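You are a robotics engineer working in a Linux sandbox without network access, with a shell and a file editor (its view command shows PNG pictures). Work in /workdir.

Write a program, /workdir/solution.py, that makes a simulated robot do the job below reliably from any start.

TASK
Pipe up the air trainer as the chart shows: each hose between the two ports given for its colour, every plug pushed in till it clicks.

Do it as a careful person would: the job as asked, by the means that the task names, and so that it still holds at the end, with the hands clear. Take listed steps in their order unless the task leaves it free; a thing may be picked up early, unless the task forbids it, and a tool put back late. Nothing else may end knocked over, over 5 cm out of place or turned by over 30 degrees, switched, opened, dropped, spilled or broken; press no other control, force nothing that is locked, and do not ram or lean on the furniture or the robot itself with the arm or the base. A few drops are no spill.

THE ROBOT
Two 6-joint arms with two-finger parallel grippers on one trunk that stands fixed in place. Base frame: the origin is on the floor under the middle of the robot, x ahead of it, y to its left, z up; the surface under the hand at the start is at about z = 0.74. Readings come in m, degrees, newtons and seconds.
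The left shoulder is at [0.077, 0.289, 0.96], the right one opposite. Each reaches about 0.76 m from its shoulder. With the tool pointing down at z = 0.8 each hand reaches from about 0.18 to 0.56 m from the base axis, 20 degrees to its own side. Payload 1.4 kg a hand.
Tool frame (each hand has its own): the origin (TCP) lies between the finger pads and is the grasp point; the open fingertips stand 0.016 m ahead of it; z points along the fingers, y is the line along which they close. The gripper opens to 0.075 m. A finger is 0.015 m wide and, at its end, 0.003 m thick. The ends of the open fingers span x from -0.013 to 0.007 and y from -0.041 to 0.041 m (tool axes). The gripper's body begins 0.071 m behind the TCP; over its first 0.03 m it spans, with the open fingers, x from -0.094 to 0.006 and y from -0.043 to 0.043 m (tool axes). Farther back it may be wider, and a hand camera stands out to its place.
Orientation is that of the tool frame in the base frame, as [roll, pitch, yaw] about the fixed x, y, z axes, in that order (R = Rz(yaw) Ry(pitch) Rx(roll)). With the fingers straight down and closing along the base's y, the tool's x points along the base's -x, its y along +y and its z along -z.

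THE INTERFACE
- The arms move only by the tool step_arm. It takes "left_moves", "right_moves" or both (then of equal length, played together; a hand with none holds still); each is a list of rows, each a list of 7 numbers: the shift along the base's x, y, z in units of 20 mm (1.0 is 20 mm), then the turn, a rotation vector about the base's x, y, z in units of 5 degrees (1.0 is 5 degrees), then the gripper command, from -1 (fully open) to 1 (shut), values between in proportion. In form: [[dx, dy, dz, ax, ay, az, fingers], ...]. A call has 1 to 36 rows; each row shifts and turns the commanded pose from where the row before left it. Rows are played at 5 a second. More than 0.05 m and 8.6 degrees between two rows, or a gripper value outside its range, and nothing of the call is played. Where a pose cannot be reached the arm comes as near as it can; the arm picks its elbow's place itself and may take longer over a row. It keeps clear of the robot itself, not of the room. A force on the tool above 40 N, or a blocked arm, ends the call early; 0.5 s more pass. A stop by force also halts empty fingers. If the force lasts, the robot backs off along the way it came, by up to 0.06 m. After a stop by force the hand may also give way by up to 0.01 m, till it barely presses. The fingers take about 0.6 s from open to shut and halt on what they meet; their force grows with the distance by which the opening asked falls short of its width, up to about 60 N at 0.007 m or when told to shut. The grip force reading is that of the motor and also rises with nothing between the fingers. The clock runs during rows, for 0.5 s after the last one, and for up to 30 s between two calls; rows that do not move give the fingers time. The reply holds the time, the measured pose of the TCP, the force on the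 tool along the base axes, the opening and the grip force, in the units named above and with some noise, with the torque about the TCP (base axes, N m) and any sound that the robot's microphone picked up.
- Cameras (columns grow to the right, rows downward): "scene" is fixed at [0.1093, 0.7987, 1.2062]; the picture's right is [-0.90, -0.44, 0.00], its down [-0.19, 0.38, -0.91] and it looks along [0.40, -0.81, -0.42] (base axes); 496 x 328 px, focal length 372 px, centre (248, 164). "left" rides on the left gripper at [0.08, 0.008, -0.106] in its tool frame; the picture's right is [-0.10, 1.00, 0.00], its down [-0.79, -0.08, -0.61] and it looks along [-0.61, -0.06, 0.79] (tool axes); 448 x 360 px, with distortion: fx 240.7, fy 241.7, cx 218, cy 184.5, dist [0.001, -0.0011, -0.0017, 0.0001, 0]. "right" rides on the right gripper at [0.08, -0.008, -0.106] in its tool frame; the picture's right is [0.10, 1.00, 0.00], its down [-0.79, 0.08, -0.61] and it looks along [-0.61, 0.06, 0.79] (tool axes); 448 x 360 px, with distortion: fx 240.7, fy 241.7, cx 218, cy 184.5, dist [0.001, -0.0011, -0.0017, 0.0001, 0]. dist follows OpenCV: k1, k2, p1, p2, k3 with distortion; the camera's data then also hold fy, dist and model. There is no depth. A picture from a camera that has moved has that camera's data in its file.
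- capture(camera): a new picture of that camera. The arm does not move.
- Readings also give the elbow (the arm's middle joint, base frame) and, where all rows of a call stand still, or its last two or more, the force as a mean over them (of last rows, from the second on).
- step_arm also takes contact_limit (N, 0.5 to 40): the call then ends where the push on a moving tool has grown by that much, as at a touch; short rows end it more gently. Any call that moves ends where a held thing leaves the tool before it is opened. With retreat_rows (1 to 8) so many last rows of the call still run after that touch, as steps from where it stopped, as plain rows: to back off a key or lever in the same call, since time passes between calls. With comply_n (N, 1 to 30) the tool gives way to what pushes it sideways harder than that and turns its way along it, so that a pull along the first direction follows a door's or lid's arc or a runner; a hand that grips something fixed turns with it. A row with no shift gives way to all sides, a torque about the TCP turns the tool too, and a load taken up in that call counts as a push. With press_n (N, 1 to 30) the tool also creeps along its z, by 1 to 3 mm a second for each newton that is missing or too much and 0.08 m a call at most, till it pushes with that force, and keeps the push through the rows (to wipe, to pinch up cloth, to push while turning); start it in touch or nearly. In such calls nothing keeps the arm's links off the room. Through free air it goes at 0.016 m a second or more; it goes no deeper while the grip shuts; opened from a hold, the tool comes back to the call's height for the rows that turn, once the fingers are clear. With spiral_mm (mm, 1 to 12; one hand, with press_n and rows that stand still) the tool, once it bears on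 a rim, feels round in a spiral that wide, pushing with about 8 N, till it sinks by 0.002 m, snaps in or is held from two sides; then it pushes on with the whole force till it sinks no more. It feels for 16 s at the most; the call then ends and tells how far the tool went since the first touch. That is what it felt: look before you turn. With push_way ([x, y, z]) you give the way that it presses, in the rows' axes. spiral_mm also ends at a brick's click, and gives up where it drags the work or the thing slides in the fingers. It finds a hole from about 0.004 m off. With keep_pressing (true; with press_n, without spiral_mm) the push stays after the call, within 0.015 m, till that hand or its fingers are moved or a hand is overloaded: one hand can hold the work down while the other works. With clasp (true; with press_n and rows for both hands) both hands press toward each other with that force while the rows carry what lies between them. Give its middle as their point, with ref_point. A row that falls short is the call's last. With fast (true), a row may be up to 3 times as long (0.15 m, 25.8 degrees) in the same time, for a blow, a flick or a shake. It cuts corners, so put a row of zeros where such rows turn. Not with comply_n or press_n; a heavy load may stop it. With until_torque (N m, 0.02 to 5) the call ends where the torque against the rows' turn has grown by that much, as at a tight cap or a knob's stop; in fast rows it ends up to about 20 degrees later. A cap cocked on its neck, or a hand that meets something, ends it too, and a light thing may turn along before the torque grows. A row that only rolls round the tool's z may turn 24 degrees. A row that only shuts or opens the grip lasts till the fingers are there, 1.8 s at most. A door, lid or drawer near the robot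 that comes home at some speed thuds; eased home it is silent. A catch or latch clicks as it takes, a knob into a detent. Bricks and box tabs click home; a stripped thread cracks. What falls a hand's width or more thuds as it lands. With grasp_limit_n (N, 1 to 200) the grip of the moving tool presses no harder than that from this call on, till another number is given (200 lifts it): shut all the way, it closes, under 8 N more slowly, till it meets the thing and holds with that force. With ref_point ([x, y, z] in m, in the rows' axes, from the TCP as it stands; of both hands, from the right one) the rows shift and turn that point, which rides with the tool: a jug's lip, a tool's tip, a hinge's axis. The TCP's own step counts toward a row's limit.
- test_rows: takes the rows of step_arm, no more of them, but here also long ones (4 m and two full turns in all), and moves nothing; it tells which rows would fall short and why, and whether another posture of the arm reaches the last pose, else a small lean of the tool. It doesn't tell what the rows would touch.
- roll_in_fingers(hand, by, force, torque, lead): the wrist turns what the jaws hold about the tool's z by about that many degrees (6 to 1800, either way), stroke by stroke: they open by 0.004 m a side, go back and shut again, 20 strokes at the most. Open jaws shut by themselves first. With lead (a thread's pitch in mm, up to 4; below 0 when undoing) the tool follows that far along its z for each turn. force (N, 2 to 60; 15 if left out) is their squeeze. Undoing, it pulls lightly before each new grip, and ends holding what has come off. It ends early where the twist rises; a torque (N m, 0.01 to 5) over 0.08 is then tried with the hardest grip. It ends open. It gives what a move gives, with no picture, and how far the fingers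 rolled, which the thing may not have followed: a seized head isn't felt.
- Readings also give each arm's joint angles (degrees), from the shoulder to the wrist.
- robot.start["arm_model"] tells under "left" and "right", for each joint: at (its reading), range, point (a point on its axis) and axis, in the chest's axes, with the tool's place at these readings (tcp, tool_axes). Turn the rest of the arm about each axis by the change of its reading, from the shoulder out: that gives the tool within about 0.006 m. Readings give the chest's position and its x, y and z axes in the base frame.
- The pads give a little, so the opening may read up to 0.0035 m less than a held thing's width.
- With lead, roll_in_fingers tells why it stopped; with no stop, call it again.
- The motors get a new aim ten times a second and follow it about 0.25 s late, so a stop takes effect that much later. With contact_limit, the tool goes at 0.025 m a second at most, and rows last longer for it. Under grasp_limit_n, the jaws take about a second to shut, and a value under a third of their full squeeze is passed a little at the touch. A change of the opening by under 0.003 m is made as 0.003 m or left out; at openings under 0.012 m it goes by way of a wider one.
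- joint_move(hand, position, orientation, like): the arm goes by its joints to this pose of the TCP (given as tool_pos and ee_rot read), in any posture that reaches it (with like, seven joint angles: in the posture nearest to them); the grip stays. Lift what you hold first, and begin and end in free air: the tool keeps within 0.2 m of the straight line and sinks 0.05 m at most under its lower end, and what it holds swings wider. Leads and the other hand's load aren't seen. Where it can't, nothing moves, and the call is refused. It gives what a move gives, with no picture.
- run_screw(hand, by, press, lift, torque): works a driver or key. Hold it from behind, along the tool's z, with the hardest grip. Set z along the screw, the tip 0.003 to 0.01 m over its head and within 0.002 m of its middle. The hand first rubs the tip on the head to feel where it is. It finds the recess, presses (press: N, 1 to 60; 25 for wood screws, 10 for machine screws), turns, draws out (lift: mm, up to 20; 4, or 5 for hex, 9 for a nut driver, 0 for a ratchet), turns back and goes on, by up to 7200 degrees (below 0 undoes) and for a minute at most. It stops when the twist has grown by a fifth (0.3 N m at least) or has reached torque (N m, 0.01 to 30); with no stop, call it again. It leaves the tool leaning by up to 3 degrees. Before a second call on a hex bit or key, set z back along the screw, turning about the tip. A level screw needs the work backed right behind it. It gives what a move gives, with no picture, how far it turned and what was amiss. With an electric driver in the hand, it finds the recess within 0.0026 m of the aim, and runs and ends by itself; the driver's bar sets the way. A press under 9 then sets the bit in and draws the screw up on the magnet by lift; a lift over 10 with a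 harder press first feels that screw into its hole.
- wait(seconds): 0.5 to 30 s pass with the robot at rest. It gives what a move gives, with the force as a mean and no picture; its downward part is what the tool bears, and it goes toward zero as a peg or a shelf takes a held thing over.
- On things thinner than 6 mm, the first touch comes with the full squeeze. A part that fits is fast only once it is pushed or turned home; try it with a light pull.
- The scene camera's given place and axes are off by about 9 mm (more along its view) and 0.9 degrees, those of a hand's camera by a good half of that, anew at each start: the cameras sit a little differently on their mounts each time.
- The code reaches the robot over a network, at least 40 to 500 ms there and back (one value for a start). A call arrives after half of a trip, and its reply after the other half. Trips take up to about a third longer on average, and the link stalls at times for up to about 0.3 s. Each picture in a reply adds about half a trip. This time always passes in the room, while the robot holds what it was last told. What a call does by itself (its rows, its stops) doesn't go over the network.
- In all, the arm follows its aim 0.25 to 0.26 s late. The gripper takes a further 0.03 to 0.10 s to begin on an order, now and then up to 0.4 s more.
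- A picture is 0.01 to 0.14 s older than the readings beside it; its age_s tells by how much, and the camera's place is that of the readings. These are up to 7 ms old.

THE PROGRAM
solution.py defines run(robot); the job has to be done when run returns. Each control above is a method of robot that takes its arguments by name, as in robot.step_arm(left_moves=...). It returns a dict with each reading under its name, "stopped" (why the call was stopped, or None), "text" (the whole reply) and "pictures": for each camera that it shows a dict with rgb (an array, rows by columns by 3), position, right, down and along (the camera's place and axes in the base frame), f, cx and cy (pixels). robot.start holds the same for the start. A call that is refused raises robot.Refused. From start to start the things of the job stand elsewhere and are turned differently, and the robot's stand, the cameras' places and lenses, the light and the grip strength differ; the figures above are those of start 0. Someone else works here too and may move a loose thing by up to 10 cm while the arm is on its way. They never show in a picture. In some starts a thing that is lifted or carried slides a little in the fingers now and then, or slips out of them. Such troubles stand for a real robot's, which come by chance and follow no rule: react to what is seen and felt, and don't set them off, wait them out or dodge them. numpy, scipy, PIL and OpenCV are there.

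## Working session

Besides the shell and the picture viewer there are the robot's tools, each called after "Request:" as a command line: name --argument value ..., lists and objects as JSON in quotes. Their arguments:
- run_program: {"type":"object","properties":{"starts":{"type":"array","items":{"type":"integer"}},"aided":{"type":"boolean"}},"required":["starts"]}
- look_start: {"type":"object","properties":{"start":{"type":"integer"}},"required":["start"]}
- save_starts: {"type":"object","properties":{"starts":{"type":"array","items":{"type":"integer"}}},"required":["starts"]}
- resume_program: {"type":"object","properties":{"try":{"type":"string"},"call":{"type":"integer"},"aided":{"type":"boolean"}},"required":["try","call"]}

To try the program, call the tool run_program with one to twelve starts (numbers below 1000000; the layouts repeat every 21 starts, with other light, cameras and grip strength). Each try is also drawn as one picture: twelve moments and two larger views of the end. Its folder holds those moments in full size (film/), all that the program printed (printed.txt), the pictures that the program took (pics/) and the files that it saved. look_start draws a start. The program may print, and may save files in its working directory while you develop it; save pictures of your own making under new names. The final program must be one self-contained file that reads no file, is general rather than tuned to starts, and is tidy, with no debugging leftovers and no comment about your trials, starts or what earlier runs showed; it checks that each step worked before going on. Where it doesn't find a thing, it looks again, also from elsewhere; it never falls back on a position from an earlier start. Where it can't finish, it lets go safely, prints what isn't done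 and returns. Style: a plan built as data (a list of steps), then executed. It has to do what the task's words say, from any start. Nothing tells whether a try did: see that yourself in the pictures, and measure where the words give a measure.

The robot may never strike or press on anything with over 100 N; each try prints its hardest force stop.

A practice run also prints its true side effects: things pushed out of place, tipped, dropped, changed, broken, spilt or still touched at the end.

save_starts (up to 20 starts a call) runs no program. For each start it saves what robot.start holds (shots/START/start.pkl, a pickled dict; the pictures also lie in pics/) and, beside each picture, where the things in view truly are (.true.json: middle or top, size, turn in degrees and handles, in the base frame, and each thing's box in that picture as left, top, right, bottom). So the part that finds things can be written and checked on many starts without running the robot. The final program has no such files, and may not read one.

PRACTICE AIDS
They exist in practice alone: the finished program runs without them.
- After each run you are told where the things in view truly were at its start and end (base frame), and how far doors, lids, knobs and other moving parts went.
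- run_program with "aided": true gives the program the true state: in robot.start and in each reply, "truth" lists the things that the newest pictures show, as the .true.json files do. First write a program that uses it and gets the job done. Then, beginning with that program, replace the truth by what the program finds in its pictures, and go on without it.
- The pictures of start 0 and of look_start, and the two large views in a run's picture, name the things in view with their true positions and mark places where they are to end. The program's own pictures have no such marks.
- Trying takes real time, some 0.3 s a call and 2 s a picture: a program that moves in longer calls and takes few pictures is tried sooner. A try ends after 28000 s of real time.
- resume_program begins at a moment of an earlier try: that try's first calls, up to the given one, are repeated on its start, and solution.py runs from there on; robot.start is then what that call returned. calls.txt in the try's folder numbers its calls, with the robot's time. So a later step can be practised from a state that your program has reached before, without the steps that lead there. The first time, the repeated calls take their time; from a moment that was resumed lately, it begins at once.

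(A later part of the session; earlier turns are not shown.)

```bash
cd /workdir && sed -n 300,362p src/g_job.py; cat src/f_rig.py
```

```text
            taker = self.other(holder)
            if holder.held is None:
                raise Trouble(f"the {colour} hose was dropped")
            if taker.held:
                self.let_hang(holder, taker, colour)
            else:
                if norm(self.rig.true(taker).p - self.hang_spot()) < 0.08:
                    self.circle(taker, -60 * taker.outward)
                self.park(taker)
                self.rise([holder])
                self.rig.go({holder: [self.holding_pose(holder, colour)]}, 0.35)
            self.take_hanging(taker, colour)
        raise Trouble(f"the {colour} plugs cannot be taken the right way")

    def let_hang(self, holder, hand, colour):
        """The holder rises while the hand lowers its plug to where it will hang, and lets go of it there."""
        rig, ways, az = self.rig, self.abreast(), -72 * hand.outward
        R = tool(az, np.clip(angle_of(hand.held), 60, 80))
        ways[holder].append(self.holding_pose(holder, colour))
        ways[hand].append(Pose(self.hang_spot() + UP * 0.005 - R @ hand.held(MIDDLE), R))
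        rig.go(ways, 0.6)
        rig.grip(hand, WIDE)
        rig.go({hand: [rig.true(hand) + heading(az) * -0.05]}, 0.6)

    def circle(self, hand, az):
        """Takes the open hand round the hanging hose, at a distance, till it points toward az."""
        start = azimuth(self.hang_spot() - self.rig.true(hand).p)
        if norm(self.hang_spot() - self.rig.true(hand).p) < 0.06:
            start = azimuth(hand.read.R[:, 2])
        turns = [tool(a, 57) for a in np.linspace(start, az, int(abs(az - start) / 16) + 2)]
        hand.asked = WIDE
        self.rig.go({hand: [Pose(self.hang_spot() - R @ [0.018, 0, 0.1], R) for R in turns]})

    def at_rest(self, hand, view, colour):
        """A picture like this one, taken once nothing of that colour swings in it any more."""
        for _ in range(12):
            self.rig.wait(0.5)
            before, view = view, self.rig.capture(hand)
            change = cv2.GaussianBlur(tint(view.rgb, colour) - tint(before.rgb, colour), (0, 0), 2.5)
            if np.abs(change).max() < 0.2:
                break
            self.rig.wait(1.5)
        return view

    def side_grasp(self, hand, plug, hose):
        """The plug's frame turned with x along the best way to it, and the tool pose for taking it that way.

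        The pose is within reach, and the palm stays clear of the hose, which passes through the given point.
        """
        rig, options = self.rig, []
        for az in np.arange(25.0, 101, 5):
            frame = plug_at(plug(MIDDLE), plug.R[:, 2], heading(-az * hand.outward))
            for angle in (54, 58, 62, 66):
                pose = frame * in_fingers(angle, 0.008, 0.036).inv()
                room = min(rig.joints(hand, pose + frame.R[:, 0] * back)[1] for back in (0, -0.05))
                inward = -azimuth(pose.R[:, 2]) * hand.outward
                if room > 4 and inward > 15 and hands_apart(pose, rig.true(self.other(hand))) > 0.025:
                    palm = dot(hose - pose([-0.094, 0, -0.071]), frame.R[:, 0])
                    aside = abs(dot(hose - pose.p, pose.R[:, 1]))
                    options.append((max(0, 0.018 - palm) / 0.003 + max(0, aside - 0.015) / 0.02 + (angle - 54) / 8
                                    + abs(az - 55) / 50 + max(0, 12 - room) / 6, frame, pose))
        if not options:
            raise Trouble("the hanging plug cannot be reached")

# ---------------------------------------------------------------- the robot

TIP = np.array([0.005, 0, 0.016])  # the fingertips' corner that the hand's camera sees, in the tool frame
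FINGER_END = np.array([[-0.013, 0, 0.016], [0.007, 0, 0.016]])
CAMERA, CAMERA_RADIUS = np.array([0.08, 0, -0.106]), 0.026
TRUNK = np.array([0.145, 0.15, -0.085])  # the upper front corner of the robot's trunk, from the chest
JOINT_STIFFNESS = np.array([300, 300, 300, 10, 10, 10])
WIDE = 0.075


class Trouble(Exception):
    """A step did not work out."""


class Hand:
    """One arm with its gripper and camera."""

    def __init__(self, start, side, slot):
        self.side, self.arm, self.slot = side, Arm(start, side), slot
        self.outward = 1 if side == "left" else -1
        self.held = None  # the pose, in the tool frame, of the plug between the fingers
        self.note(start)
        self.aim, self.asked = self.read, self.gap
        self.posture = self.arm.inverse(self.read)[0]  # at the last sight of the trainer
        self.mount = self.read.inv() * View(start["pictures"][side], self.gap).stated
        self.anchor = self.arm.jacobian(self.arm.inverse(Pose(self.arm.base + [0.3, 0, -0.1], tool(0, 0)))[0])[:3]

    def note(self, reply):
        turn = Rotation.from_euler("xyz", reply[self.side + "_ee_rot"], degrees=True)
        self.read = Pose(reply[self.side + "_tool_pos"], turn.as_matrix())
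        self.gap = reply[self.side + "_opening"]
        if self.gap < 0.009:
            self.held = None

    def radial(self, point):
        return azimuth(point - self.arm.base)


class Rig:
    """Moves the hands to true poses, learning from its pictures how far the readings are off.

    The estimate holds the trainer's place and turn, then for each hand its joints' offsets, a shift of
    the whole arm and the error of the camera's mount.
    """

    def __init__(self, robot):
        self.robot, self.sounds, self.trunk = robot, set(), TRUNK + robot.start["chest position"]
        self.hands = [Hand(robot.start, side, 4 + 15 * i) for i, side in enumerate(("left", "right"))]
        per_hand = np.r_[np.radians([0.4] * 3 + [3] * 3), [0.004] * 6, np.radians([0.4] * 3)]
        self.estimate = np.r_[0.53, 0, 0.74, 0, np.zeros(30)]
        self.covariance = np.diag(np.r_[0.1, 0.1, 0.01, 0.3, per_hand, per_hand] ** 2)

    def board(self, estimate=None):
        x = self.estimate if estimate is None else estimate
        return Pose(x[:3], rotv(UP * x[3]))

    def true(self, hand, read=None, estimate=None):
        """Where the tool truly is at this reading."""
        x = (self.estimate if estimate is None else estimate)[hand.slot:]
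        return hand.arm.forward(hand.arm.inverse(read or hand.read)[0] + x[:6]) + (x[6:9] - hand.anchor @ x[:6])

    def mount(self, hand, estimate=None):
        return hand.mount.nudged((self.estimate if estimate is None else estimate)[hand.slot + 9:hand.slot + 15])

    def joints(self, hand, pose):
        """The joint readings at which the tool truly has this pose, and the room left there, also to the trunk."""
        x = self.estimate[hand.slot:]
        q, room = hand.arm.inverse(pose + (hand.anchor @ x[:6] - x[6:9]))
        q = q - x[:6]
        off_trunk = norm(np.maximum(np.abs(pose(CAMERA)) - self.trunk, 0)) - CAMERA_RADIUS - 0.015
        return q, min(room, off_trunk * 400, *np.degrees((hand.arm.limits - q[:, None]) * [-1, 1]).ravel())

    def learn(self, misfit, noise):
        """Kalman update that drives misfit(estimate) toward zero; a misfit far beyond belief is left out."""
        now = misfit(self.estimate)
        H = np.array([(misfit(self.estimate + 1e-5 * e) - now) / 1e-5 for e in np.eye(len(self.estimate))]).T
        weight = np.linalg.inv(H @ self.covariance @ H.T + noise)
        if now @ weight @ now > 60:
            return False
        gain = self.covariance @ H.T @ weight
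        self.estimate = self.estimate - gain @ now
        self.covariance = self.covariance - gain @ H @ self.covariance
        return True

    def capture(self, hand):
        view = View(self.listen(self.robot.capture(camera=hand.side))["pictures"][hand.side], hand.gap)
        view.read = view.stated * hand.mount.inv()
        view.camera = self.true(hand, view.read) * self.mount(hand)
        view.trainer = None
        return view

    def sight(self, hand, view, fit):
        """Learns from the trainer's pose in a picture."""
        def misfit(x):
            return fit.pose.offset_to((self.true(hand, view.read, x) * self.mount(hand, x)).inv() * self.board(x))
        posture, drift = hand.arm.inverse(view.read)[0], np.zeros(len(self.estimate))
        drift[hand.slot + 3:hand.slot + 9] = np.repeat([0.01, 0.002], 3) ** 2 * (0.08 + norm(posture - hand.posture))
        self.covariance += np.diag(drift)
        hand.posture = posture
        if self.learn(misfit, 3 * fit.covariance + np.diag(np.r_[[0.0003] * 3, [0.002] * 3] ** 2)):
            view.camera, view.trainer = self.true(hand, view.read) * self.mount(hand), fit.pose

    def look(self, hand):
        view = self.capture(hand)
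        fit = fit_trainer(view, [view.camera.inv() * self.board()], 36)
        if fit:
            self.sight(hand, view, fit)
        return view

    def play(self, aims, **options):
        """Commands the hands to their lists of poses, one a row; tells whether all rows were played."""
        for first in range(0, max(map(len, aims.values())), 36):
            ways = {hand: [hand.aim] + poses[first:first + 36] for hand, poses in aims.items()}
            rows = {hand.side + "_moves": [
                np.r_[(b.p - a.p) / 0.02, np.degrees(logr(b.R @ a.R.T)) / 5, 1 - 2 * hand.asked / WIDE].tolist()
                for a, b in zip(way, way[1:])] for hand, way in ways.items()}
            holding = [hand for hand in aims if hand.held]
            reply = self.note(self.robot.step_arm(**rows, **options))
            moved = any(way[-1] is not way[0] for way in ways.values())
            short = reply["stopped"] or (moved and "out of reach" in reply["text"])
            for hand, way in ways.items():
                hand.aim = hand.read if short else way[-1]
                if "row's line" in reply["text"]:
                    line = unit(way[-1].p - way[0].p)
                    hand.aim = way[-1] + line * dot(hand.read.p - way[-1].p, line)
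            if not all(hand.held for hand in holding):
                raise Trouble("a plug has slipped out of the fingers")
            if short:
                return False
        return True

    def note(self, reply):
        for hand in self.hands:
            hand.note(reply)
        return self.listen(reply)

    def listen(self, reply):
        for line in reply["text"].splitlines():
            if line.startswith("heard"):
                self.sounds.update(sound for sound in ("snap", "pop") if sound in line)
        return reply

    def wait(self, seconds):
        self.note(self.robot.wait(seconds=seconds))

    def rows(self, ways, pace):
        """Commanded poses on the joints' straight ways through these joint readings; eased when the pace is slow."""
        ways = {hand: np.array([hand.arm.inverse(hand.aim)[0], *way]) for hand, way in ways.items()}
        legs = len(next(iter(ways.values()))) - 1

        def poses(hand, times):
            return [hand.arm.forward(q) for q in
                    np.array([np.interp(times, range(legs + 1), joint) for joint in ways[hand].T]).T]

        fine, cost = np.linspace(0, legs, 12 * legs + 1), 1e-6
        for hand in ways:
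            way = poses(hand, fine)
            steps = np.array([a.offset_to(b) for a, b in zip(way, way[1:])])
            cost = np.maximum(cost, np.maximum(norm(steps[:, :3]) / 0.045, norm(steps[:, 3:]) / np.radians(7.7)))
        done = np.linspace(0, 1, int(cost.sum() / pace) + 2)[1:]
        if pace < 0.65:
            done = done * done * (3 - 2 * done)
        times = np.interp(done * cost.sum(), np.r_[0, cost.cumsum()], fine)
        return {hand: poses(hand, times) for hand in ways}

    def go(self, ways, pace=1.0):
        """Moves the hands together through their lists of true poses."""
        solved = {hand: [self.joints(hand, pose) for pose in poses] for hand, poses in ways.items()}
        if min(room for way in solved.values() for _, room in way) < 0:
            raise Trouble("a pose is out of reach")
        aims = self.rows({hand: [q for q, _ in way] for hand, way in solved.items()}, pace)
        if not self.play({hand: way + way[-1:] for hand, way in aims.items()}):
            raise Trouble("an arm was stopped on its way")

    def adjust(self, hand, pose, tolerance=0.001):
        """Moves straight to a true pose close by, taking up what the soft joints leave."""
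        for _ in range(3):
            now = self.true(hand)
            shift, turn = pose.p - now.p, logr(pose.R @ now.R.T)
            if norm(shift) < tolerance and norm(turn) < 0.015:
                return
            count = int(max(norm(shift) / 0.012, norm(turn) / 0.07)) + 1
            aims = [Pose(hand.aim.p + shift * t, rotv(turn * t) @ hand.aim.R) for t in np.arange(1, count + 1) / count]
            if not self.play({hand: aims + aims[-1:]}):
                raise Trouble("an arm was stopped while it was lining up")

    def grip(self, hand, gap):
        hand.asked, hand.held = gap, None
        self.play({hand: [hand.aim] * 3})

    def loaded(self, hand, aim, force):
        """The command under which the soft joints, held at the aim, press straight down with this force."""
        q = hand.arm.inverse(aim)[0]
        return hand.arm.forward(q - force * hand.arm.jacobian(q)[2] / JOINT_STIFFNESS)

    def raised(self, hand, pose, height):
        """A pose above this one, leaning no more differently than the arm needs."""
        for turn in (0, 6, -6, 12, -12, 20, -20, 30, -30, 45):
            high = Pose(np.r_[pose.p[:2], max(pose.p[2], height)], pose.R @ rotv([0, -np.radians(turn), 0]))
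            if self.joints(hand, high)[1] > 4:
                return high
        return Pose(np.r_[pose.p[:2], max(pose.p[2], height)], tool(hand.radial(pose.p), 30))


def hand_points(gap):
    """Spheres (centre in the tool frame, radius) that outline the fingers, the palm and the camera."""
    spheres = [(*CAMERA, CAMERA_RADIUS)] + [(*(CAMERA - [0.07 * t, 0, 0.02 * t]), 0.005) for t in (0.3, 0.5, 0.7)]
    for t in np.linspace(0, 1, 11):
        for x, z in ((0.004, 0.016 - 0.087 * t), (-0.093 * t - 0.001, 0.016 - 0.071 * t)):
            spheres += [(x, s * (gap / 2 + w), z, 0) for s in (-1, 1) for w in (0, 0.003 + 0.028 * t ** 1.3)]
    spheres += [(x, y, z, 0) for x in (0.006, -0.094) for y in np.linspace(-0.05, 0.05, 9) for z in (-0.075, -0.1)]
    spheres += [(-0.044, 0, z, 0.045) for z in (-0.125, -0.166)]
    return np.array(spheres)[:, :3], np.array(spheres)[:, 3]


def hands_apart(one, other):
    """Least distance between two hands at these poses."""
    points, radii = hand_points(0.03)
    return (norm(one(points)[:, None] - other(points)) - radii - radii[:, None]).min()
```

```bash
cd /workdir && cat src/a_geom.py src/b_arm.py src/c_view.py src/d_board.py
```

```text
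from collections import namedtuple

import cv2
import numpy as np
from scipy import ndimage
from scipy.spatial.transform import Rotation

UP = np.array([0.0, 0.0, 1.0])


# ---------------------------------------------------------------- geometry

def rotv(v):
    return Rotation.from_rotvec(v).as_matrix()


def logr(R):
    return Rotation.from_matrix(R).as_rotvec()


def norm(v):
    return np.linalg.norm(v, axis=-1)


def unit(v):
    v = np.asarray(v, float)
    return v / norm(v)[..., None]


def dot(a, b):
    return (a * b).sum(-1)


def wrap(a):
    return (a + np.pi) % (2 * np.pi) - np.pi


def heading(deg):
    """Level unit vector at that azimuth."""
    a = np.radians(deg)
    return np.stack([np.cos(a), np.sin(a), np.zeros_like(a)], -1)


def azimuth(v):
    return np.degrees(np.arctan2(v[..., 1], v[..., 0]))


def tool(az, lean):
    """Tool axes with the fingers leaning from straight down toward the azimuth az (degrees)."""
    return rotv(UP * np.radians(az)) @ rotv([0, -np.radians(lean), 0]) @ np.diag([-1.0, 1.0, -1.0])


class Pose:
    """A rigid frame: origin p and axes R."""

    def __init__(self, p, R):
        self.p, self.R = np.asarray(p, float), np.asarray(R, float)

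    def __call__(self, points):
        return np.asarray(points) @ self.R.T + self.p

    def __mul__(self, other):
        return Pose(self(other.p), self.R @ other.R)

    def __add__(self, shift):
        return Pose(self.p + shift, self.R)

    def inv(self):
        return Pose(-self.R.T @ self.p, self.R.T)

    def nudged(self, step):
        """Shifted by step[:3] and turned by step[3:] in its own axes."""
        return self * Pose(step[:3], rotv(step[3:]))

    def offset_to(self, other):
        """The step that nudges this frame onto the other."""
        return np.r_[self.R.T @ (other.p - self.p), logr(self.R.T @ other.R)]



ORIGIN = Pose(np.zeros(3), np.eye(3))

class Arm:
    """Kinematics of one arm, from the model that the robot gives at the start."""

    def __init__(self, start, side):
        model, used = start["arm_model"][side], [0, 1, 3, 4, 5, 6]
        chest = np.array(start["chest position"])
        self.home, self.limits = (np.radians(np.array(model[k])[used]) for k in ("at", "range"))
        self.points, self.axes = np.array(model["point"])[used] + chest, unit(np.array(model["axis"])[used])
        self.tool = Pose(model["tcp"] + chest, Rotation.from_matrix(np.array(model["tool_axes"]).T).as_matrix())
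        P, A = self.points, self.axes
        wrist = P[4] + A[4] * dot(P[5] - P[4], A[4])
        self.wrist, self.base = self.tool.inv()(wrist), np.r_[P[0, :2], P[1, 2]]
        flat = [complex(dot(b - a, np.cross(A[1], UP)), b[2] - a[2])
                for a, b in zip([self.base, *P[1:4]], [*P[1:4], wrist])]
        self.shoulder, self.links = flat[0], np.abs(flat[1:])
        self.zero = self._angles(self.tool)[0]
        self.sign = np.array([np.sign(wrap(self._angles(self.forward(self.home + 0.05 * e))[0] - self.zero) @ e)
                              for e in np.eye(6)])

    def _frames(self, q):
        frames = [ORIGIN]
        for point, R in zip(self.points, rotv(self.axes * (q - self.home)[:, None])):
            frames.append(frames[-1] * Pose(point - R @ point, R))
        return frames

    def forward(self, q):
        return self._frames(q)[-1] * self.tool

    def jacobian(self, q):
        frames = self._frames(q)
        tcp = frames[-1](self.tool.p)
        return np.array([np.r_[np.cross(f.R @ a, tcp - f(p)), f.R @ a]
                         for f, p, a in zip(frames, self.points, self.axes)]).T

    def _angles(self, pose):
        wrist = pose(self.wrist) - self.base
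        out = heading(azimuth(wrist))
        z = pose.R[:, 2]
        yaw, pitch = np.arcsin(np.clip(dot(z, np.cross(UP, out)), -1, 1)), np.arctan2(z[2], dot(z, out))
        a, b, c = self.links
        v = dot(wrist, out) + 1j * wrist[2] - self.shoulder - c * np.exp(1j * pitch)
        upper = np.angle(v) + np.arccos(np.clip((a * a + abs(v) ** 2 - b * b) / (2 * a * abs(v)), -1, 1))
        fore = np.angle(v - a * np.exp(1j * upper))
        across = out * np.sin(pitch) - UP * np.cos(pitch)
        roll = np.arctan2(dot(np.cross(across, pose.R[:, 0]), z), dot(across, pose.R[:, 0]))
        return np.array([np.radians(azimuth(wrist)), upper, fore - upper, pitch - fore, yaw, roll]), a + b - abs(v)

    def inverse(self, pose):
        """Joint angles for a tool pose, and the room left: degrees to a limit, or steps of 2.5 mm to full stretch."""
        angles, spare = self._angles(pose)
        middle = self.limits.mean(1)
        q = middle + wrap(self.home + self.sign * (angles - self.zero) - middle)
        return q, min(np.degrees(np.abs(self.limits - middle[:, None])[:, 0] - np.abs(q - middle)).min(), spare * 400)


# ---------------------------------------------------------------- pictures

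class View:
    """A white-balanced picture from a hand's camera, with its lens."""

    def __init__(self, picture, gap):
        rgb = picture["rgb"].astype(np.float32)
        upper = rgb[:len(rgb) // 2].reshape(-1, 3)
        grey = upper[(upper.mean(1) > 60) & (upper.max(1) < 245) & (np.ptp(upper, axis=1) < 0.45 * upper.mean(1))]
        self.rgb = rgb * np.float32(145 / np.median(grey, axis=0) if len(grey) > 500 else 1)
        self.size = np.array(rgb.shape[1::-1])
        self.focal = np.array([picture["f"], picture.get("fy", picture["f"])])
        self.centre = np.array([picture["cx"], picture["cy"]])
        self.dist = picture.get("dist", [0] * 5)
        axes = np.array([picture["right"], picture["down"], picture["along"]]).T
        self.stated = Pose(picture["position"], Rotation.from_matrix(axes).as_matrix())
        self.gap = gap

    def _bend(self, xy):
        k1, k2, p1, p2, k3 = self.dist
        x, y = xy[..., 0], xy[..., 1]
        r = x * x + y * y
        radial = r * (k1 + r * (k2 + r * k3))
        return np.stack([x * radial + 2 * p1 * x * y + p2 * (r + 2 * x * x),
                         y * radial + 2 * p2 * x * y + p1 * (r + 2 * y * y)], -1)

    def pixels(self, points):
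        """Where points given in the camera's frame show."""
        xy = points[..., :2] / np.maximum(points[..., 2:], 0.005)
        return (xy + self._bend(np.clip(xy, -1.5, 1.5))) * self.focal + self.centre

    def rays(self, uv):
        xy = (np.asarray(uv, float) - self.centre) / self.focal
        return np.concatenate([xy - self._bend(xy), np.ones_like(xy[..., :1])], -1)

    def shows(self, uv, margin=3):
        """Whether these pixels lie in the picture and not behind the hand's own fingers."""
        x, y = np.moveaxis((uv - self.centre) / self.focal, -1, 0)
        aside = np.abs(x) - self.gap * 3.4
        hidden = (y > -0.15) & (aside < 0.08 + 0.75 * (y + 0.15)) & ((aside > -0.06) | (y > 0.4))
        return np.all((uv > margin) & (uv < self.size - 1 - margin), -1) & ~hidden


def sample(image, uv):
    """The image's values at a two-dimensional array of pixel positions."""
    uv = np.float32(uv)
    return cv2.remap(image, uv[..., 0], uv[..., 1], cv2.INTER_LINEAR)


def box(x0, x1, y0, y1):
    return np.array([[x0, y0], [x1, y0], [x1, y1], [x0, y1]], float)


def disc(x, y, radius, sides=16):
    return heading(np.arange(sides) * 360 / sides)[:, :2] * radius + [x, y]


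class Shape:
    """A thing made of upright prisms, whose pose in a camera's frame is found from its outlines.

    A part is (outline, bottom, top in mm, its value in the feature image, whether its edges are looked for).
    """

    def __init__(self, parts, background):
        self.planes, self.bounds, edges = [], [], []
        for index, (outline, z0, z1, _, wanted) in enumerate(parts):
            low, high = (np.c_[outline, np.full(len(outline), z)] / 1000 for z in (z0, z1))
            sides = unit(np.cross(np.roll(low, -1, 0) - low, UP))
            self.planes.append(np.r_[np.c_[sides, dot(sides, low)], [[0, 0, 1, z1 / 1000], [0, 0, -1, -z0 / 1000]]])
            self.bounds.append([low.min(0), high.max(0)])
            for i in range(len(outline) if wanted else 0):
                for a, b, face in ((low[i - 1], low[i], -UP), (high[i - 1], high[i], UP), (low[i], high[i], sides[i])):
                    n = round(norm(b - a) / (0.0015 if len(outline) > 4 else 0.004))
                    edges += [np.r_[a + (b - a) * (k + 0.5) / n, unit(b - a), sides[i - 1], face, index]
                              for k in range(n)]
        edges = np.array(edges)
        self.points, self.along, self.face1, self.face2 = np.split(edges[:, :12], 4, 1)
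        self.part = edges[:, 12].astype(int)
        self.values = np.array([part[3] for part in parts] + [background], float)

    def first_hit(self, origin, rays):
        """Index of the part that each ray meets first, -1 for none."""
        best, hit = np.full(len(rays), np.inf), np.full(len(rays), -1)
        for index, planes in enumerate(self.planes):
            slope = rays @ planes[:, :3].T + 1e-12
            t = (planes[:, 3] - planes[:, :3] @ origin) / slope
            enter, leave = np.where(slope < 0, t, 0).max(1), np.where(slope > 0, t, np.inf).min(1)
            nearer = (enter < leave) & (enter < best)
            best[nearer], hit[nearer] = enter[nearer], index
        return hit

    def outline(self, view, pose):
        """Visible outline points, their pixels, their outward normals there and the step in value across them."""
        eye, local = pose.inv().p, pose(self.points)
        uv = view.pixels(local)
        rim = dot(self.face1, self.points - eye) * dot(self.face2, self.points - eye) < 0
        keep = np.flatnonzero(rim & (local[:, 2] > 0.03) & view.shows(uv))
        points, uv = self.points[keep], uv[keep]
        normal = unit(view.pixels(pose(points + 1e-4 * self.along[keep])) - uv)[:, ::-1] * [1, -1]
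        outward = view.pixels(pose(points + 1e-4 * (self.face1 + self.face2)[keep])) - uv
        normal *= np.sign(dot(normal, outward))[:, None]
        inner, outer = (self.first_hit(eye, view.rays(uv + normal * d) @ pose.R) for d in (-0.7, 1.5))
        step = self.values[outer] - self.values[inner]
        good = (inner == self.part[keep]) & (norm(step) > 50)
        return points[good], uv[good], normal[good], unit(step[good])

    def search(self, view, image, pose, reach):
        """The few poses, turned about the camera by up to reach pixels, that best lay the outlines on edges."""
        _, uv, normal, step = (a[::2] for a in self.outline(view, pose))
        if len(uv) < 20:
            return []
        smooth = cv2.GaussianBlur(image, (0, 0), 2.0)
        slopes = np.dstack([cv2.Sobel(smooth, cv2.CV_32F, *d) / 8 for d in ((1, 0), (0, 1))])
        slopes /= 6 + norm(slopes)[..., None]
        wanted = np.c_[step * normal[:, :1], step * normal[:, 1:]]
        turns = np.arange(-reach, reach + 1, 3) / view.focal[0]
        grid = np.array([[a, b, c] for a in turns for b in turns for c in np.radians([-5, -2.5, 0, 2.5, 5])])
        score = np.concatenate([dot(sample(slopes, view.pixels(view.rays(uv) @ rotv(-part))), wanted).sum(1)
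                                for part in np.array_split(grid, 25)])
        found = []
        for _ in range(3):
            best = grid[score.argmax()]
            found.append(Pose(np.zeros(3), rotv(best)) * pose)
            score[norm((grid - best)[:, :2]) < 0.04] = -np.inf
        return found

    def edges(self, view, image, pose, reach):
        """For each outline point: pixels to the image's nearest edge, its weight, and the pixels per nudge."""
        points, uv, normal, step = self.outline(view, pose)
        if not len(points):
            return np.zeros((0, 8))
        t = np.arange(-reach - 1.5, reach + 1.6, 0.5)
        profile = dot(np.atleast_3d(sample(image, uv[:, None] + normal[:, None] * t[:, None])), step[:, None])
        slope, t = profile[:, 4:] - profile[:, :-4], t[2:-2]
        peaks = (slope[:, 1:-1] >= slope[:, :-2]) & (slope[:, 1:-1] > slope[:, 2:])
        worth = peaks * np.tanh(slope[:, 1:-1] / 45) * np.exp(-0.5 * (t[1:-1] / reach) ** 2)
        k = worth.argmax(1) + 1
        a, b, c = (slope[np.arange(len(k)), k + d] for d in (-1, 0, 1))
        offset = t[k] + 0.25 * np.clip((c - a) / np.maximum(2 * b - a - c, 1e-6), -1, 1)
        J = [dot(view.pixels(pose.nudged(e * 1e-5)(points)) - uv, normal) / 1e-5 for e in np.eye(6)]
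        return np.array([offset, np.where(worth.max(1) > 0.2, np.tanh(b / 45), 0), *J]).T

    def refine(self, sights, pose, spread, reaches):
        """Pulls the outlines onto the edges of each (view, image, camera).

        spread tells how far each of the pose's six freedoms may be off.
        """
        prior, stiffness = pose, np.diag(1 / np.square(spread))
        for reach in reaches:
            edges = np.vstack([self.edges(view, image, camera.inv() * pose, reach) for view, image, camera in sights])
            if len(edges) < 12:
                return Fit(pose, 0.0, 0, np.diag(np.square(spread)))
            offset, weight, J, move = edges[:, 0], edges[:, 1], edges[:, 2:], np.zeros(6)
            for _ in range(5):
                w = weight / (1 + ((offset - J @ move) / (0.3 * reach)) ** 2) ** 2
                information = J.T * w @ J + stiffness
                move = np.linalg.solve(information, J.T * w @ offset - stiffness @ prior.offset_to(pose))
            pose = pose.nudged(move)
        fits = (np.abs(offset - J @ move) < reach / 2) & (weight > 0.3)
        return Fit(pose, fits.mean(), int(fits.sum()), np.linalg.inv(information))


Fit = namedtuple("Fit", "pose share count covariance")


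# ---------------------------------------------------------------- the trainer

# Its own frame: the origin is on the table under the plate's middle, x points to the rear, y to the supply.
PORTS = {name: np.array([x, y, 62]) / 1000 for name, (x, y) in {
    "supply A": (45, 170), "supply B": (-45, 170), "button IN": (-55, 85), "button OUT": (-55, -5),
    "cylinder IN": (-55, -85), "main valve PILOT": (50, 20), "main valve IN": (50, -35),
    "main valve OUT": (50, -90)}.items()}
BUTTON = np.array([-55, 40, 62]) / 1000


def contrasts(rgb):
    """Brightness, blueness and greenness."""
    return np.float32(rgb) @ np.float32([[0.33, 0.33, 0.33], [-0.7, -0.3, 1.0], [-0.7, 1.0, -0.3]]).T


def trainer_shape():
    black, dark, grey, metal, white = contrasts(np.outer([27, 60, 140, 172, 240], np.ones(3)))
    navy, collar, teal, copper = contrasts([(15, 35, 120), (45, 95, 205), (45, 190, 150), (190, 100, 50)])
    parts = [(box(-100, 100, -225, 225), 0, 18, metal, False),
             (box(-69, -41, -176, -101.5), 24, 50, metal, False),
             (box(-71.5, -38.5, -189.7, -175.5), 18, 51.5, black, True),
             (box(43, 57, -132, -110.5), 31, 45, copper, False),
             (disc(-55, 40, 14.5), 51.5, 60.5, grey, False), (disc(-55, 40, 10), 60.5, 61.8, teal, True),
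             (disc(0, 170, 14), 51.5, 58.4, dark, False), (disc(0, 170, 13.2), 58.4, 58.5, white, True)]
    parts += [(box(x - 3.3, x + 3.3, -225, 225), 18, 18.05, dark, True) for x in (-50, 0, 50)]
    for block in ([-77.5, 77.5, 150.4, 189.6], [-73.5, -36.5, -23.5, 103.5],
                  [31.5, 68.5, -110.5, 40.5], [-73.5, -36.5, -101.5, -68.5]):
        parts += [(box(*np.add(block, [-4, 4, -4, 4])), 18, 25.2, navy, True), (box(*block), 25.2, 51.5, black, True)]
    for x, y, z in np.array(list(PORTS.values())) * 1000:
        parts += [(disc(x, y, 7.8, 8), 51.5, z - 4, dark, False), (disc(x, y, 7.6), z - 4, z, collar, True)]
    return Shape(parts, grey)


TRAINER = trainer_shape()


def fit_trainer(view, guesses, reach):
    """The trainer's pose in the camera's frame, sought near the guesses; None if it does not show well."""
    image = cv2.GaussianBlur(contrasts(view.rgb), (0, 0), 0.6)
    fits = [TRAINER.refine([(view, image, ORIGIN)], pose, [0.03] * 3 + [0.08] * 3, (8, 6, 4, 3, 2, 2))
            for guess in guesses for pose in TRAINER.search(view, image, guess, reach)]
    return max((fit for fit in fits if fit.share > 0.6 and fit.count > 90),
               key=lambda fit: fit.share * fit.count ** 0.5, default=None)
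```

```bash
cd /workdir && cat src/e_plug.py; cat dev/debug.py dev/overpush.py build.sh
```

```text
# ---------------------------------------------------------------- the plugs

# A plug's own frame: the origin is at its tip, z runs toward the hose; lying down, x points up.
STEM, SLEEVE_FROM, SLEEVE_TO, PLUG_LENGTH, PLUG_RADIUS = 0.015, 0.022, 0.042, 0.050, 0.007
PLUG = Shape([(disc(0, 0, 7), 15, 22, [0], False), (disc(0, 0, 6.8), 22, 42, [100], True),
              (disc(0, 0, 3), 42, 50, [100], False)], [0])
MIDDLE = UP * (SLEEVE_FROM + SLEEVE_TO) / 2
HUES = {"red": (3, 105), "yellow": (50, 125), "green": (134, 72), "blue": (-142, 95), "teal": (165, 95)}


def tint(rgb, colour):
    """How much of that colour each pixel has: about 1 on a plug's sleeve, 0 on anything else."""
    hue, strength = HUES[colour]
    chroma = rgb @ np.float32([[0.816, -0.408, -0.408], [0, 0.707, -0.707], [0, 0, 0]]).T @ rotv(UP * np.radians(hue))
    return np.float32(np.clip((chroma[..., 0] - 2 * np.maximum(np.abs(chroma[..., 1]) - 5, 0)) / strength, 0, 1.5))


def plug_at(middle, axis, facing=UP):
    """The frame of a plug with its sleeve's middle here, its hose leaving along the axis and x nearest to facing."""
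    y = unit(np.cross(axis, facing) + [0, 1e-9, 0])
    return Pose(middle - axis * MIDDLE[2], np.c_[np.cross(y, axis), y, axis])


def in_fingers(angle, ahead, along):
    """The pose of a held plug in the tool frame.

    Its axis makes that angle with the fingers and passes so far ahead of the TCP, so far along from its tip.
    """
    R = tool(0, angle).T
    return Pose(R @ [ahead, 0, -along], R)


def angle_of(held):
    return np.degrees(np.arctan2(-held.R[0, 2], -held.R[2, 2]))


def squeezed(held):
    """Where a plug between the fingers comes to lie when they shut."""
    R = tool(0, angle_of(held)).T
    return Pose(held(MIDDLE) * [1, 0, 1] - R @ MIDDLE, R)


def upright(held, tip, az):
    """The tool pose, pointing toward az, that holds the plug upright with its tip here."""
    return Pose(tip, rotv(UP * np.radians(az))) * held.inv()


def fit_plug(views, colour, guess, share):
    """The plug's pose near the guess, if that share of its outline shows."""
    spread = [0.008, 0.008, 0.008, 0.3, 0.3, 0.001] if len(views) > 1 else [0.0002, 0.01, 0.01, 0.3, 0.005, 0.001]
    sights = [(view, cv2.GaussianBlur(tint(view.rgb, colour), (0, 0), 0.6) * 150, view.camera) for view in views]
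    fit = PLUG.refine(sights, guess, spread, (5, 4, 3, 2.5, 2.5))
    return fit.pose if fit.share > share and fit.count > 16 * len(views) else None


def coloured(view, colour):
    """A function that tells for a grid of points how surely that colour shows there."""
    mask, camera = np.clip(2 * tint(view.rgb, colour) - 0.4, 0, 1), view.camera.inv()

    def at(points):
        local = camera(points.reshape(len(points), -1, 3))
        return (sample(mask, view.pixels(local)) * (norm(local) < 0.6)).reshape(points.shape[:-1])
    return at


def lattice(*span):
    return np.stack(np.meshgrid(*(np.arange(-s, s + 1e-6, 0.002) for s in span), indexing="ij"), -1)


def find_plugs(views, colour, grid, axes, facing=UP, share=0.5):
    """The plugs of that colour that all views agree on, with sleeves on the grid; clearest first.

    For a single view the grid is a plane, square to facing, in which the plugs are taken to lie.
    """
    masks = [coloured(view, colour) for view in views]
    blobs = ndimage.gaussian_filter(np.min([mask(grid) for mask in masks], 0), 1.75)
    # (along, across, weight): coloured sleeve and hose, nothing coloured beside them or on the metal end
    marks = np.array([(s, w, 1 / 9) for s in (-7, 0, 7) for w in (-4, 0, 4)] + [(s, 0, 1 / 8) for s in (13, 17)]
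                     + [(s, w, -1 / 8) for s in (-7, 0, 7) for w in (-11, 11)] + [(16, w, -1 / 8) for w in (-7, 7)]
                     + [(s, w, -1 / 8) for s in (-14, -18) for w in (-3, 0, 3)])
    shifts = np.arange(-0.008, 0.009, 0.002)[:, None, None] * axes
    guesses = []
    for middle in grid[(blobs == ndimage.maximum_filter(blobs, 7)) & (blobs > 0.55)][:200]:
        score = 0
        for view, mask in zip(views, masks):
            across = unit(np.cross(axes, middle - view.camera.p))
            pattern = (marks[:, :1] * axes[:, None] + marks[:, 1:2] * across[:, None]) / 1000
            score = score + mask(middle + shifts[:, :, None] + pattern) @ marks[:, 2] / len(views)
        best = np.exp(25 * (score - score.max()))
        axis = unit(best.sum(0) @ axes)
        guesses.append((score.max(), plug_at(middle + np.tensordot(best, shifts) / best.sum(), axis, facing)))
    found = []
    for score, guess in sorted(guesses, key=lambda pair: -pair[0])[:6]:
        plug = fit_plug(views, colour, guess, share) if score > 0.55 else None
        if plug and all(norm(plug(MIDDLE) - other(MIDDLE)) > 0.01 for other in found):
            found.append(plug)
    return found


def hose_at(views, colour, guess):
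    """Where the hose passes through the level of the guess."""
    grid = guess + lattice(0.05, 0.05, 0)
    seen = np.min([coloured(view, colour)(grid) for view in views], 0)
    seen = ndimage.gaussian_filter(seen, 1) + 0.1 - 1.5 * norm(grid - guess)
    return grid.reshape(-1, 3)[seen.argmax()]


def lying_plugs(view, colour, height):
    """The plugs whose axes lie level at that height."""
    grid = np.r_[view.camera.p[:2], height] + lattice(0.4, 0.4, 0)
    return find_plugs([view], colour, grid, heading(np.arange(0, 360, 6.0)), share=0.65)


def plugs_near(views, colour, centre, span):
    """The plugs that hang or lie in any way near the centre, from two or more views."""
    rise = np.linspace(-0.5, 1, 500)
    axes = heading(np.arange(len(rise)) * 137.508) * np.sqrt(1 - rise ** 2)[:, None] + np.outer(rise, UP)
    return find_plugs(views, colour, centre + lattice(*span), axes)


def plug_again(view, colour, plug):
    """A known plug as it shows in a picture taken along its x, or None."""
    found = find_plugs([view], colour, plug(MIDDLE + lattice(0, 0.02, 0.02)), plug.R[:, 2][None], plug.R[:, 0])
    return next(iter(found), None)


def sleeve_start(view, plug, colour):
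    """How far along its axis a plug lies from this pose in the camera's frame; None if no such plug shows."""
    side = unit(plug.inv().p * [1, 1, 0])
    along = np.arange(-0.014, 0.014, 0.00025)
    points = (side * PLUG_RADIUS + np.outer(along + SLEEVE_FROM, UP)
              + np.array([-0.002, 0, 0.002])[:, None, None] * np.cross(UP, side))
    profile = sample(tint(view.rgb, colour), view.pixels(plug(points))).mean(0)
    profile = np.minimum(profile, np.percentile(profile, 85))
    rise = np.convolve(np.pad(profile, 12, "edge"), np.r_[np.ones(12), 0, -np.ones(12)] / 12, "valid")
    return along[rise.argmax()] if rise.max() > 0.15 else None


def fingertip(view, near):
    """Pixel of the dark fingertip near this one, if it stands against a plain, light ground."""
    x, y = np.round(near).astype(int) - 22
    patch = cv2.resize(view.rgb[y:y + 45, x:x + 45].max(2), None, fx=4, fy=4, interpolation=cv2.INTER_CUBIC)
    dark, light = np.percentile(patch[-20:], 8), np.median(patch[:80])
    labels = cv2.connectedComponents(np.uint8(patch < (dark + light) / 2))[1]
    finger = labels == np.bincount(labels[-1], minlength=2)[1:].argmax() + 1
    rows, columns = np.nonzero(finger)
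    if light < dark + 40 or not len(rows) or not 8 < rows.min() < 150:
        return None
    top = rows.min()
    if not (10 < finger[top + 10].sum() < 45 and finger[top + 28].sum() < 75):
        return None
    return (np.array([columns[rows < top + 12].mean(), top]) + 0.5) / 4 - 0.5 + [x, y]



# ---- development wrapper
import pickle, time, traceback, functools, sys
class Spy:
    def __init__(s, robot):
        s.r, s.start, s.Refused = robot, robot.start, robot.Refused
        s.log = [('start', {}, robot.start)]; s.t = robot.start.get('t'); s.truth = robot.start.get('truth') or []; s.t0 = time.time(); s.last=robot.start
    def __getattr__(s, name):
        def call(**kw):
            try: r = getattr(s.r, name)(**kw)
            except s.Refused as e:
                say('   REFUSED', str(e)[:200]); raise
            s.log.append((name, kw, {k: v for k, v in r.items() if k != 'pictures'})); s.reply = r
            if 't' in r: s.t = r['t']; s.last=r
            if r.get('truth'): s.truth = r['truth']
            h = [l for l in r['text'].split('\n') if 'heard' in l or 'out of reach' in l]
            if h or (r.get('stopped') and 'contact_limit' not in kw): say('   !', sys._getframe(2).f_code.co_name, [x[:150] for x in h], (r.get('stopped') or '')[:150])
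            if len(s.log) > MAXCALLS: raise KeyboardInterrupt
            return r
        return call
MAXCALLS = 1200
FAILS = []; MAXFAILS = 6
SPY = None
OUT = []; VIEWS = open('views.pkl', 'wb'); TRACE = open('trace.txt', 'w'); pr = lambda p: p and (p.p, p.R); PENDING = []
def say(*a):
    OUT.append('%d %.0fs ' % (len(SPY.log) - 1, SPY.t) + ' '.join(str(x) for x in a))
def fmt(x):
    if isinstance(x, Hand): return x.side
    if isinstance(x, Grasp): return 'G(%.2f %s %s lean %d turn %d)' % (x.merit, x.hand.side, fmt(x.plug), x.lean, x.turn)
    if isinstance(x, Pose): return 'P(%.0f %.0f %.0f az%.0f el%.0f)' % (*(x.p * 1e3), azimuth(x.R[:, 2]), np.degrees(np.arccos(abs(x.R[2,2])-1e-12)))
    if isinstance(x, dict): return '{' + ' '.join(fmt(k) + ':' + fmt(v) for k, v in x.items()) + '}'
    if isinstance(x, np.ndarray) and x.ndim == 1: return str((x * 1e3).round(1).tolist())
    if isinstance(x, np.ndarray): return 'R'
    if isinstance(x, View): return ''
    if isinstance(x, float): return '%.4g' % x
    if isinstance(x, (list, tuple)): return '[' + ' '.join(fmt(v) for v in x) + ']'
    return str(x)
COL = ['red']
def plugs():
    return ' '.join('<%s t%s>' % (' '.join('%.0f' % (c * 1e3) for c in t['centre']), t.get('tilt')) for t in SPY.truth if t['name'] == COL[0] + ' hose plug')
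def holds(job):
    out=[]
    for h in job.hands:
        if h.held:
            p=job.rig.true(h)*h.held
            out.append('%s(%s t%.0f a%.0f g%.1f)'%(h.side[0].upper(),' '.join('%.0f'%c for c in p([0,0,.025])*1e3),np.degrees(np.arccos(np.clip(p.R[2,2],-1,1))),angle_of(h.held),h.gap*1e3))
    return ' '.join(out)
TOP = {step[0] for stage in PLAN for step in stage} | {'find_trainer'}
def trace(cls, name, before=False):
    f = getattr(cls, name, None)
    if f is None: return
    @functools.wraps(f)
    def g(self, *a, **k):
        if name in TOP and a and a[0] in CHART: COL[0] = a[0]
        n0 = len(SPY.log); mark = len(OUT)
        if before: say('>', name, *[fmt(x) for x in a])
        try: r = f(self, *a, **k)
        except Trouble as e:
            say('X', name, e, holds(self), plugs())
            if name in TOP and sys._getframe(1).f_code.co_name == 'carry_out':
                FAILS.append('%s: %s' % (name, e))
                if len(FAILS) >= MAXFAILS: raise KeyboardInterrupt
            raise
        if before and len(SPY.log) == n0: del OUT[mark:]; return r
        say('<', name, '' if before else fmt([x for x in a if isinstance(x,(Hand,str))]), '=', fmt(r), holds(self), plugs())
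        return r
    setattr(cls, name, g)
for n in TOP | set('take_hanging let_hang pick_up unplug'.split()): trace(Job, n, True)
for n in 'feel_in push sink tip_offset approach standby straddle pull_out close_on side_grasp at_rest line_up'.split(): trace(Job, n)
_hose_at = hose_at
def hose_at(views, colour, guess):
    r = _hose_at(views, colour, guess); say('  hose', fmt(guess), fmt(r - guess)); return r
_sight = Rig.sight
def sight(self, hand, view, fit):
    c = view.camera; _sight(self, hand, view, fit); d = c.offset_to(view.camera); e = view.camera.offset_to(self.board() * fit.pose.inv())
    say('  sight', hand.side, '%.2f %d' % (fit.share, fit.count), 'ok' if view.trainer else 'REJECTED', fmt(d[:3]), np.degrees(d[3:]).round(1), 'left', fmt(e[:3]), np.degrees(e[3:]).round(1))
Rig.sight = sight
_capture = Rig.capture
def capture(self, hand):
    flush(); v = _capture(self, hand); PENDING.append((len(SPY.log) - 1, hand.side, v, SPY.reply, hand.held, self.mount(hand), self.board(), sys._getframe(1).f_code.co_name + '<' + sys._getframe(2).f_code.co_name, COL[0])); return v
def flush():
    for i, s, v, r, h, m, b, w, c in PENDING: pickle.dump(dict(i=i, side=s, pic=r['pictures'][s], gap=v.gap, cam=pr(v.camera), truth=r.get('truth'), held=pr(h), mount=pr(m), board=pr(b), trainer=pr(v.trainer), who=w, colour=c), VIEWS)
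    PENDING.clear(); VIEWS.flush()
Rig.capture = capture
_play = Rig.play
def play(self, aims, **o):
    r = _play(self, aims, **o)
    caller = sys._getframe(1).f_code.co_name
    hand = next(iter(aims))
    if caller in ('push', 'touch_down'): say('    ', caller, fmt(self.true(hand).p), 'F', SPY.last[hand.side + '_contact_force'], plugs())
    return r
Rig.play = play
_run = run
def run(robot):
    global SPY
    SPY = Spy(robot)
    try:
        _run(SPY)
    except KeyboardInterrupt:
        say('limit')
    except Exception:
        say(traceback.format_exc()); print(OUT[-1][-600:])
    finally:
        import resource; say('real %.0f' % (time.time() - SPY.t0), 'MB %.0f' % (resource.getrusage(0).ru_maxrss / 1e3))
        TRACE.write('\n'.join(OUT) + '\n'); TRACE.close(); flush()
        pickle.dump([(n, kw, {k: v for k, v in r.items() if k != 'pictures'}) if i else (n, kw, r) for i, (n, kw, r) in enumerate(SPY.log)], open('log.pkl', 'wb'))
        print(OUT[-1])


# ---- development only: after a click with a flat hold, push on harder to see what the wrist gives
_push = Job.push
def push(self, hand, R, force):
    _push(self, hand, R, force)
    if 'snap' in self.rig.sounds and angle_of(hand.held) > 36 and sys._getframe(1).f_code.co_name == 'press_home':
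        for f in (30, 35): say('OVERPUSH', f); _push(self, hand, R, f)
Job.push = push
#!/bin/bash
# build.sh [debug files...]
cat src/*.py "$@" > solution.py
python3 -m pyflakes solution.py 2>/dev/null; python3 -c "compile(open('solution.py').read(),'s','exec')"
```

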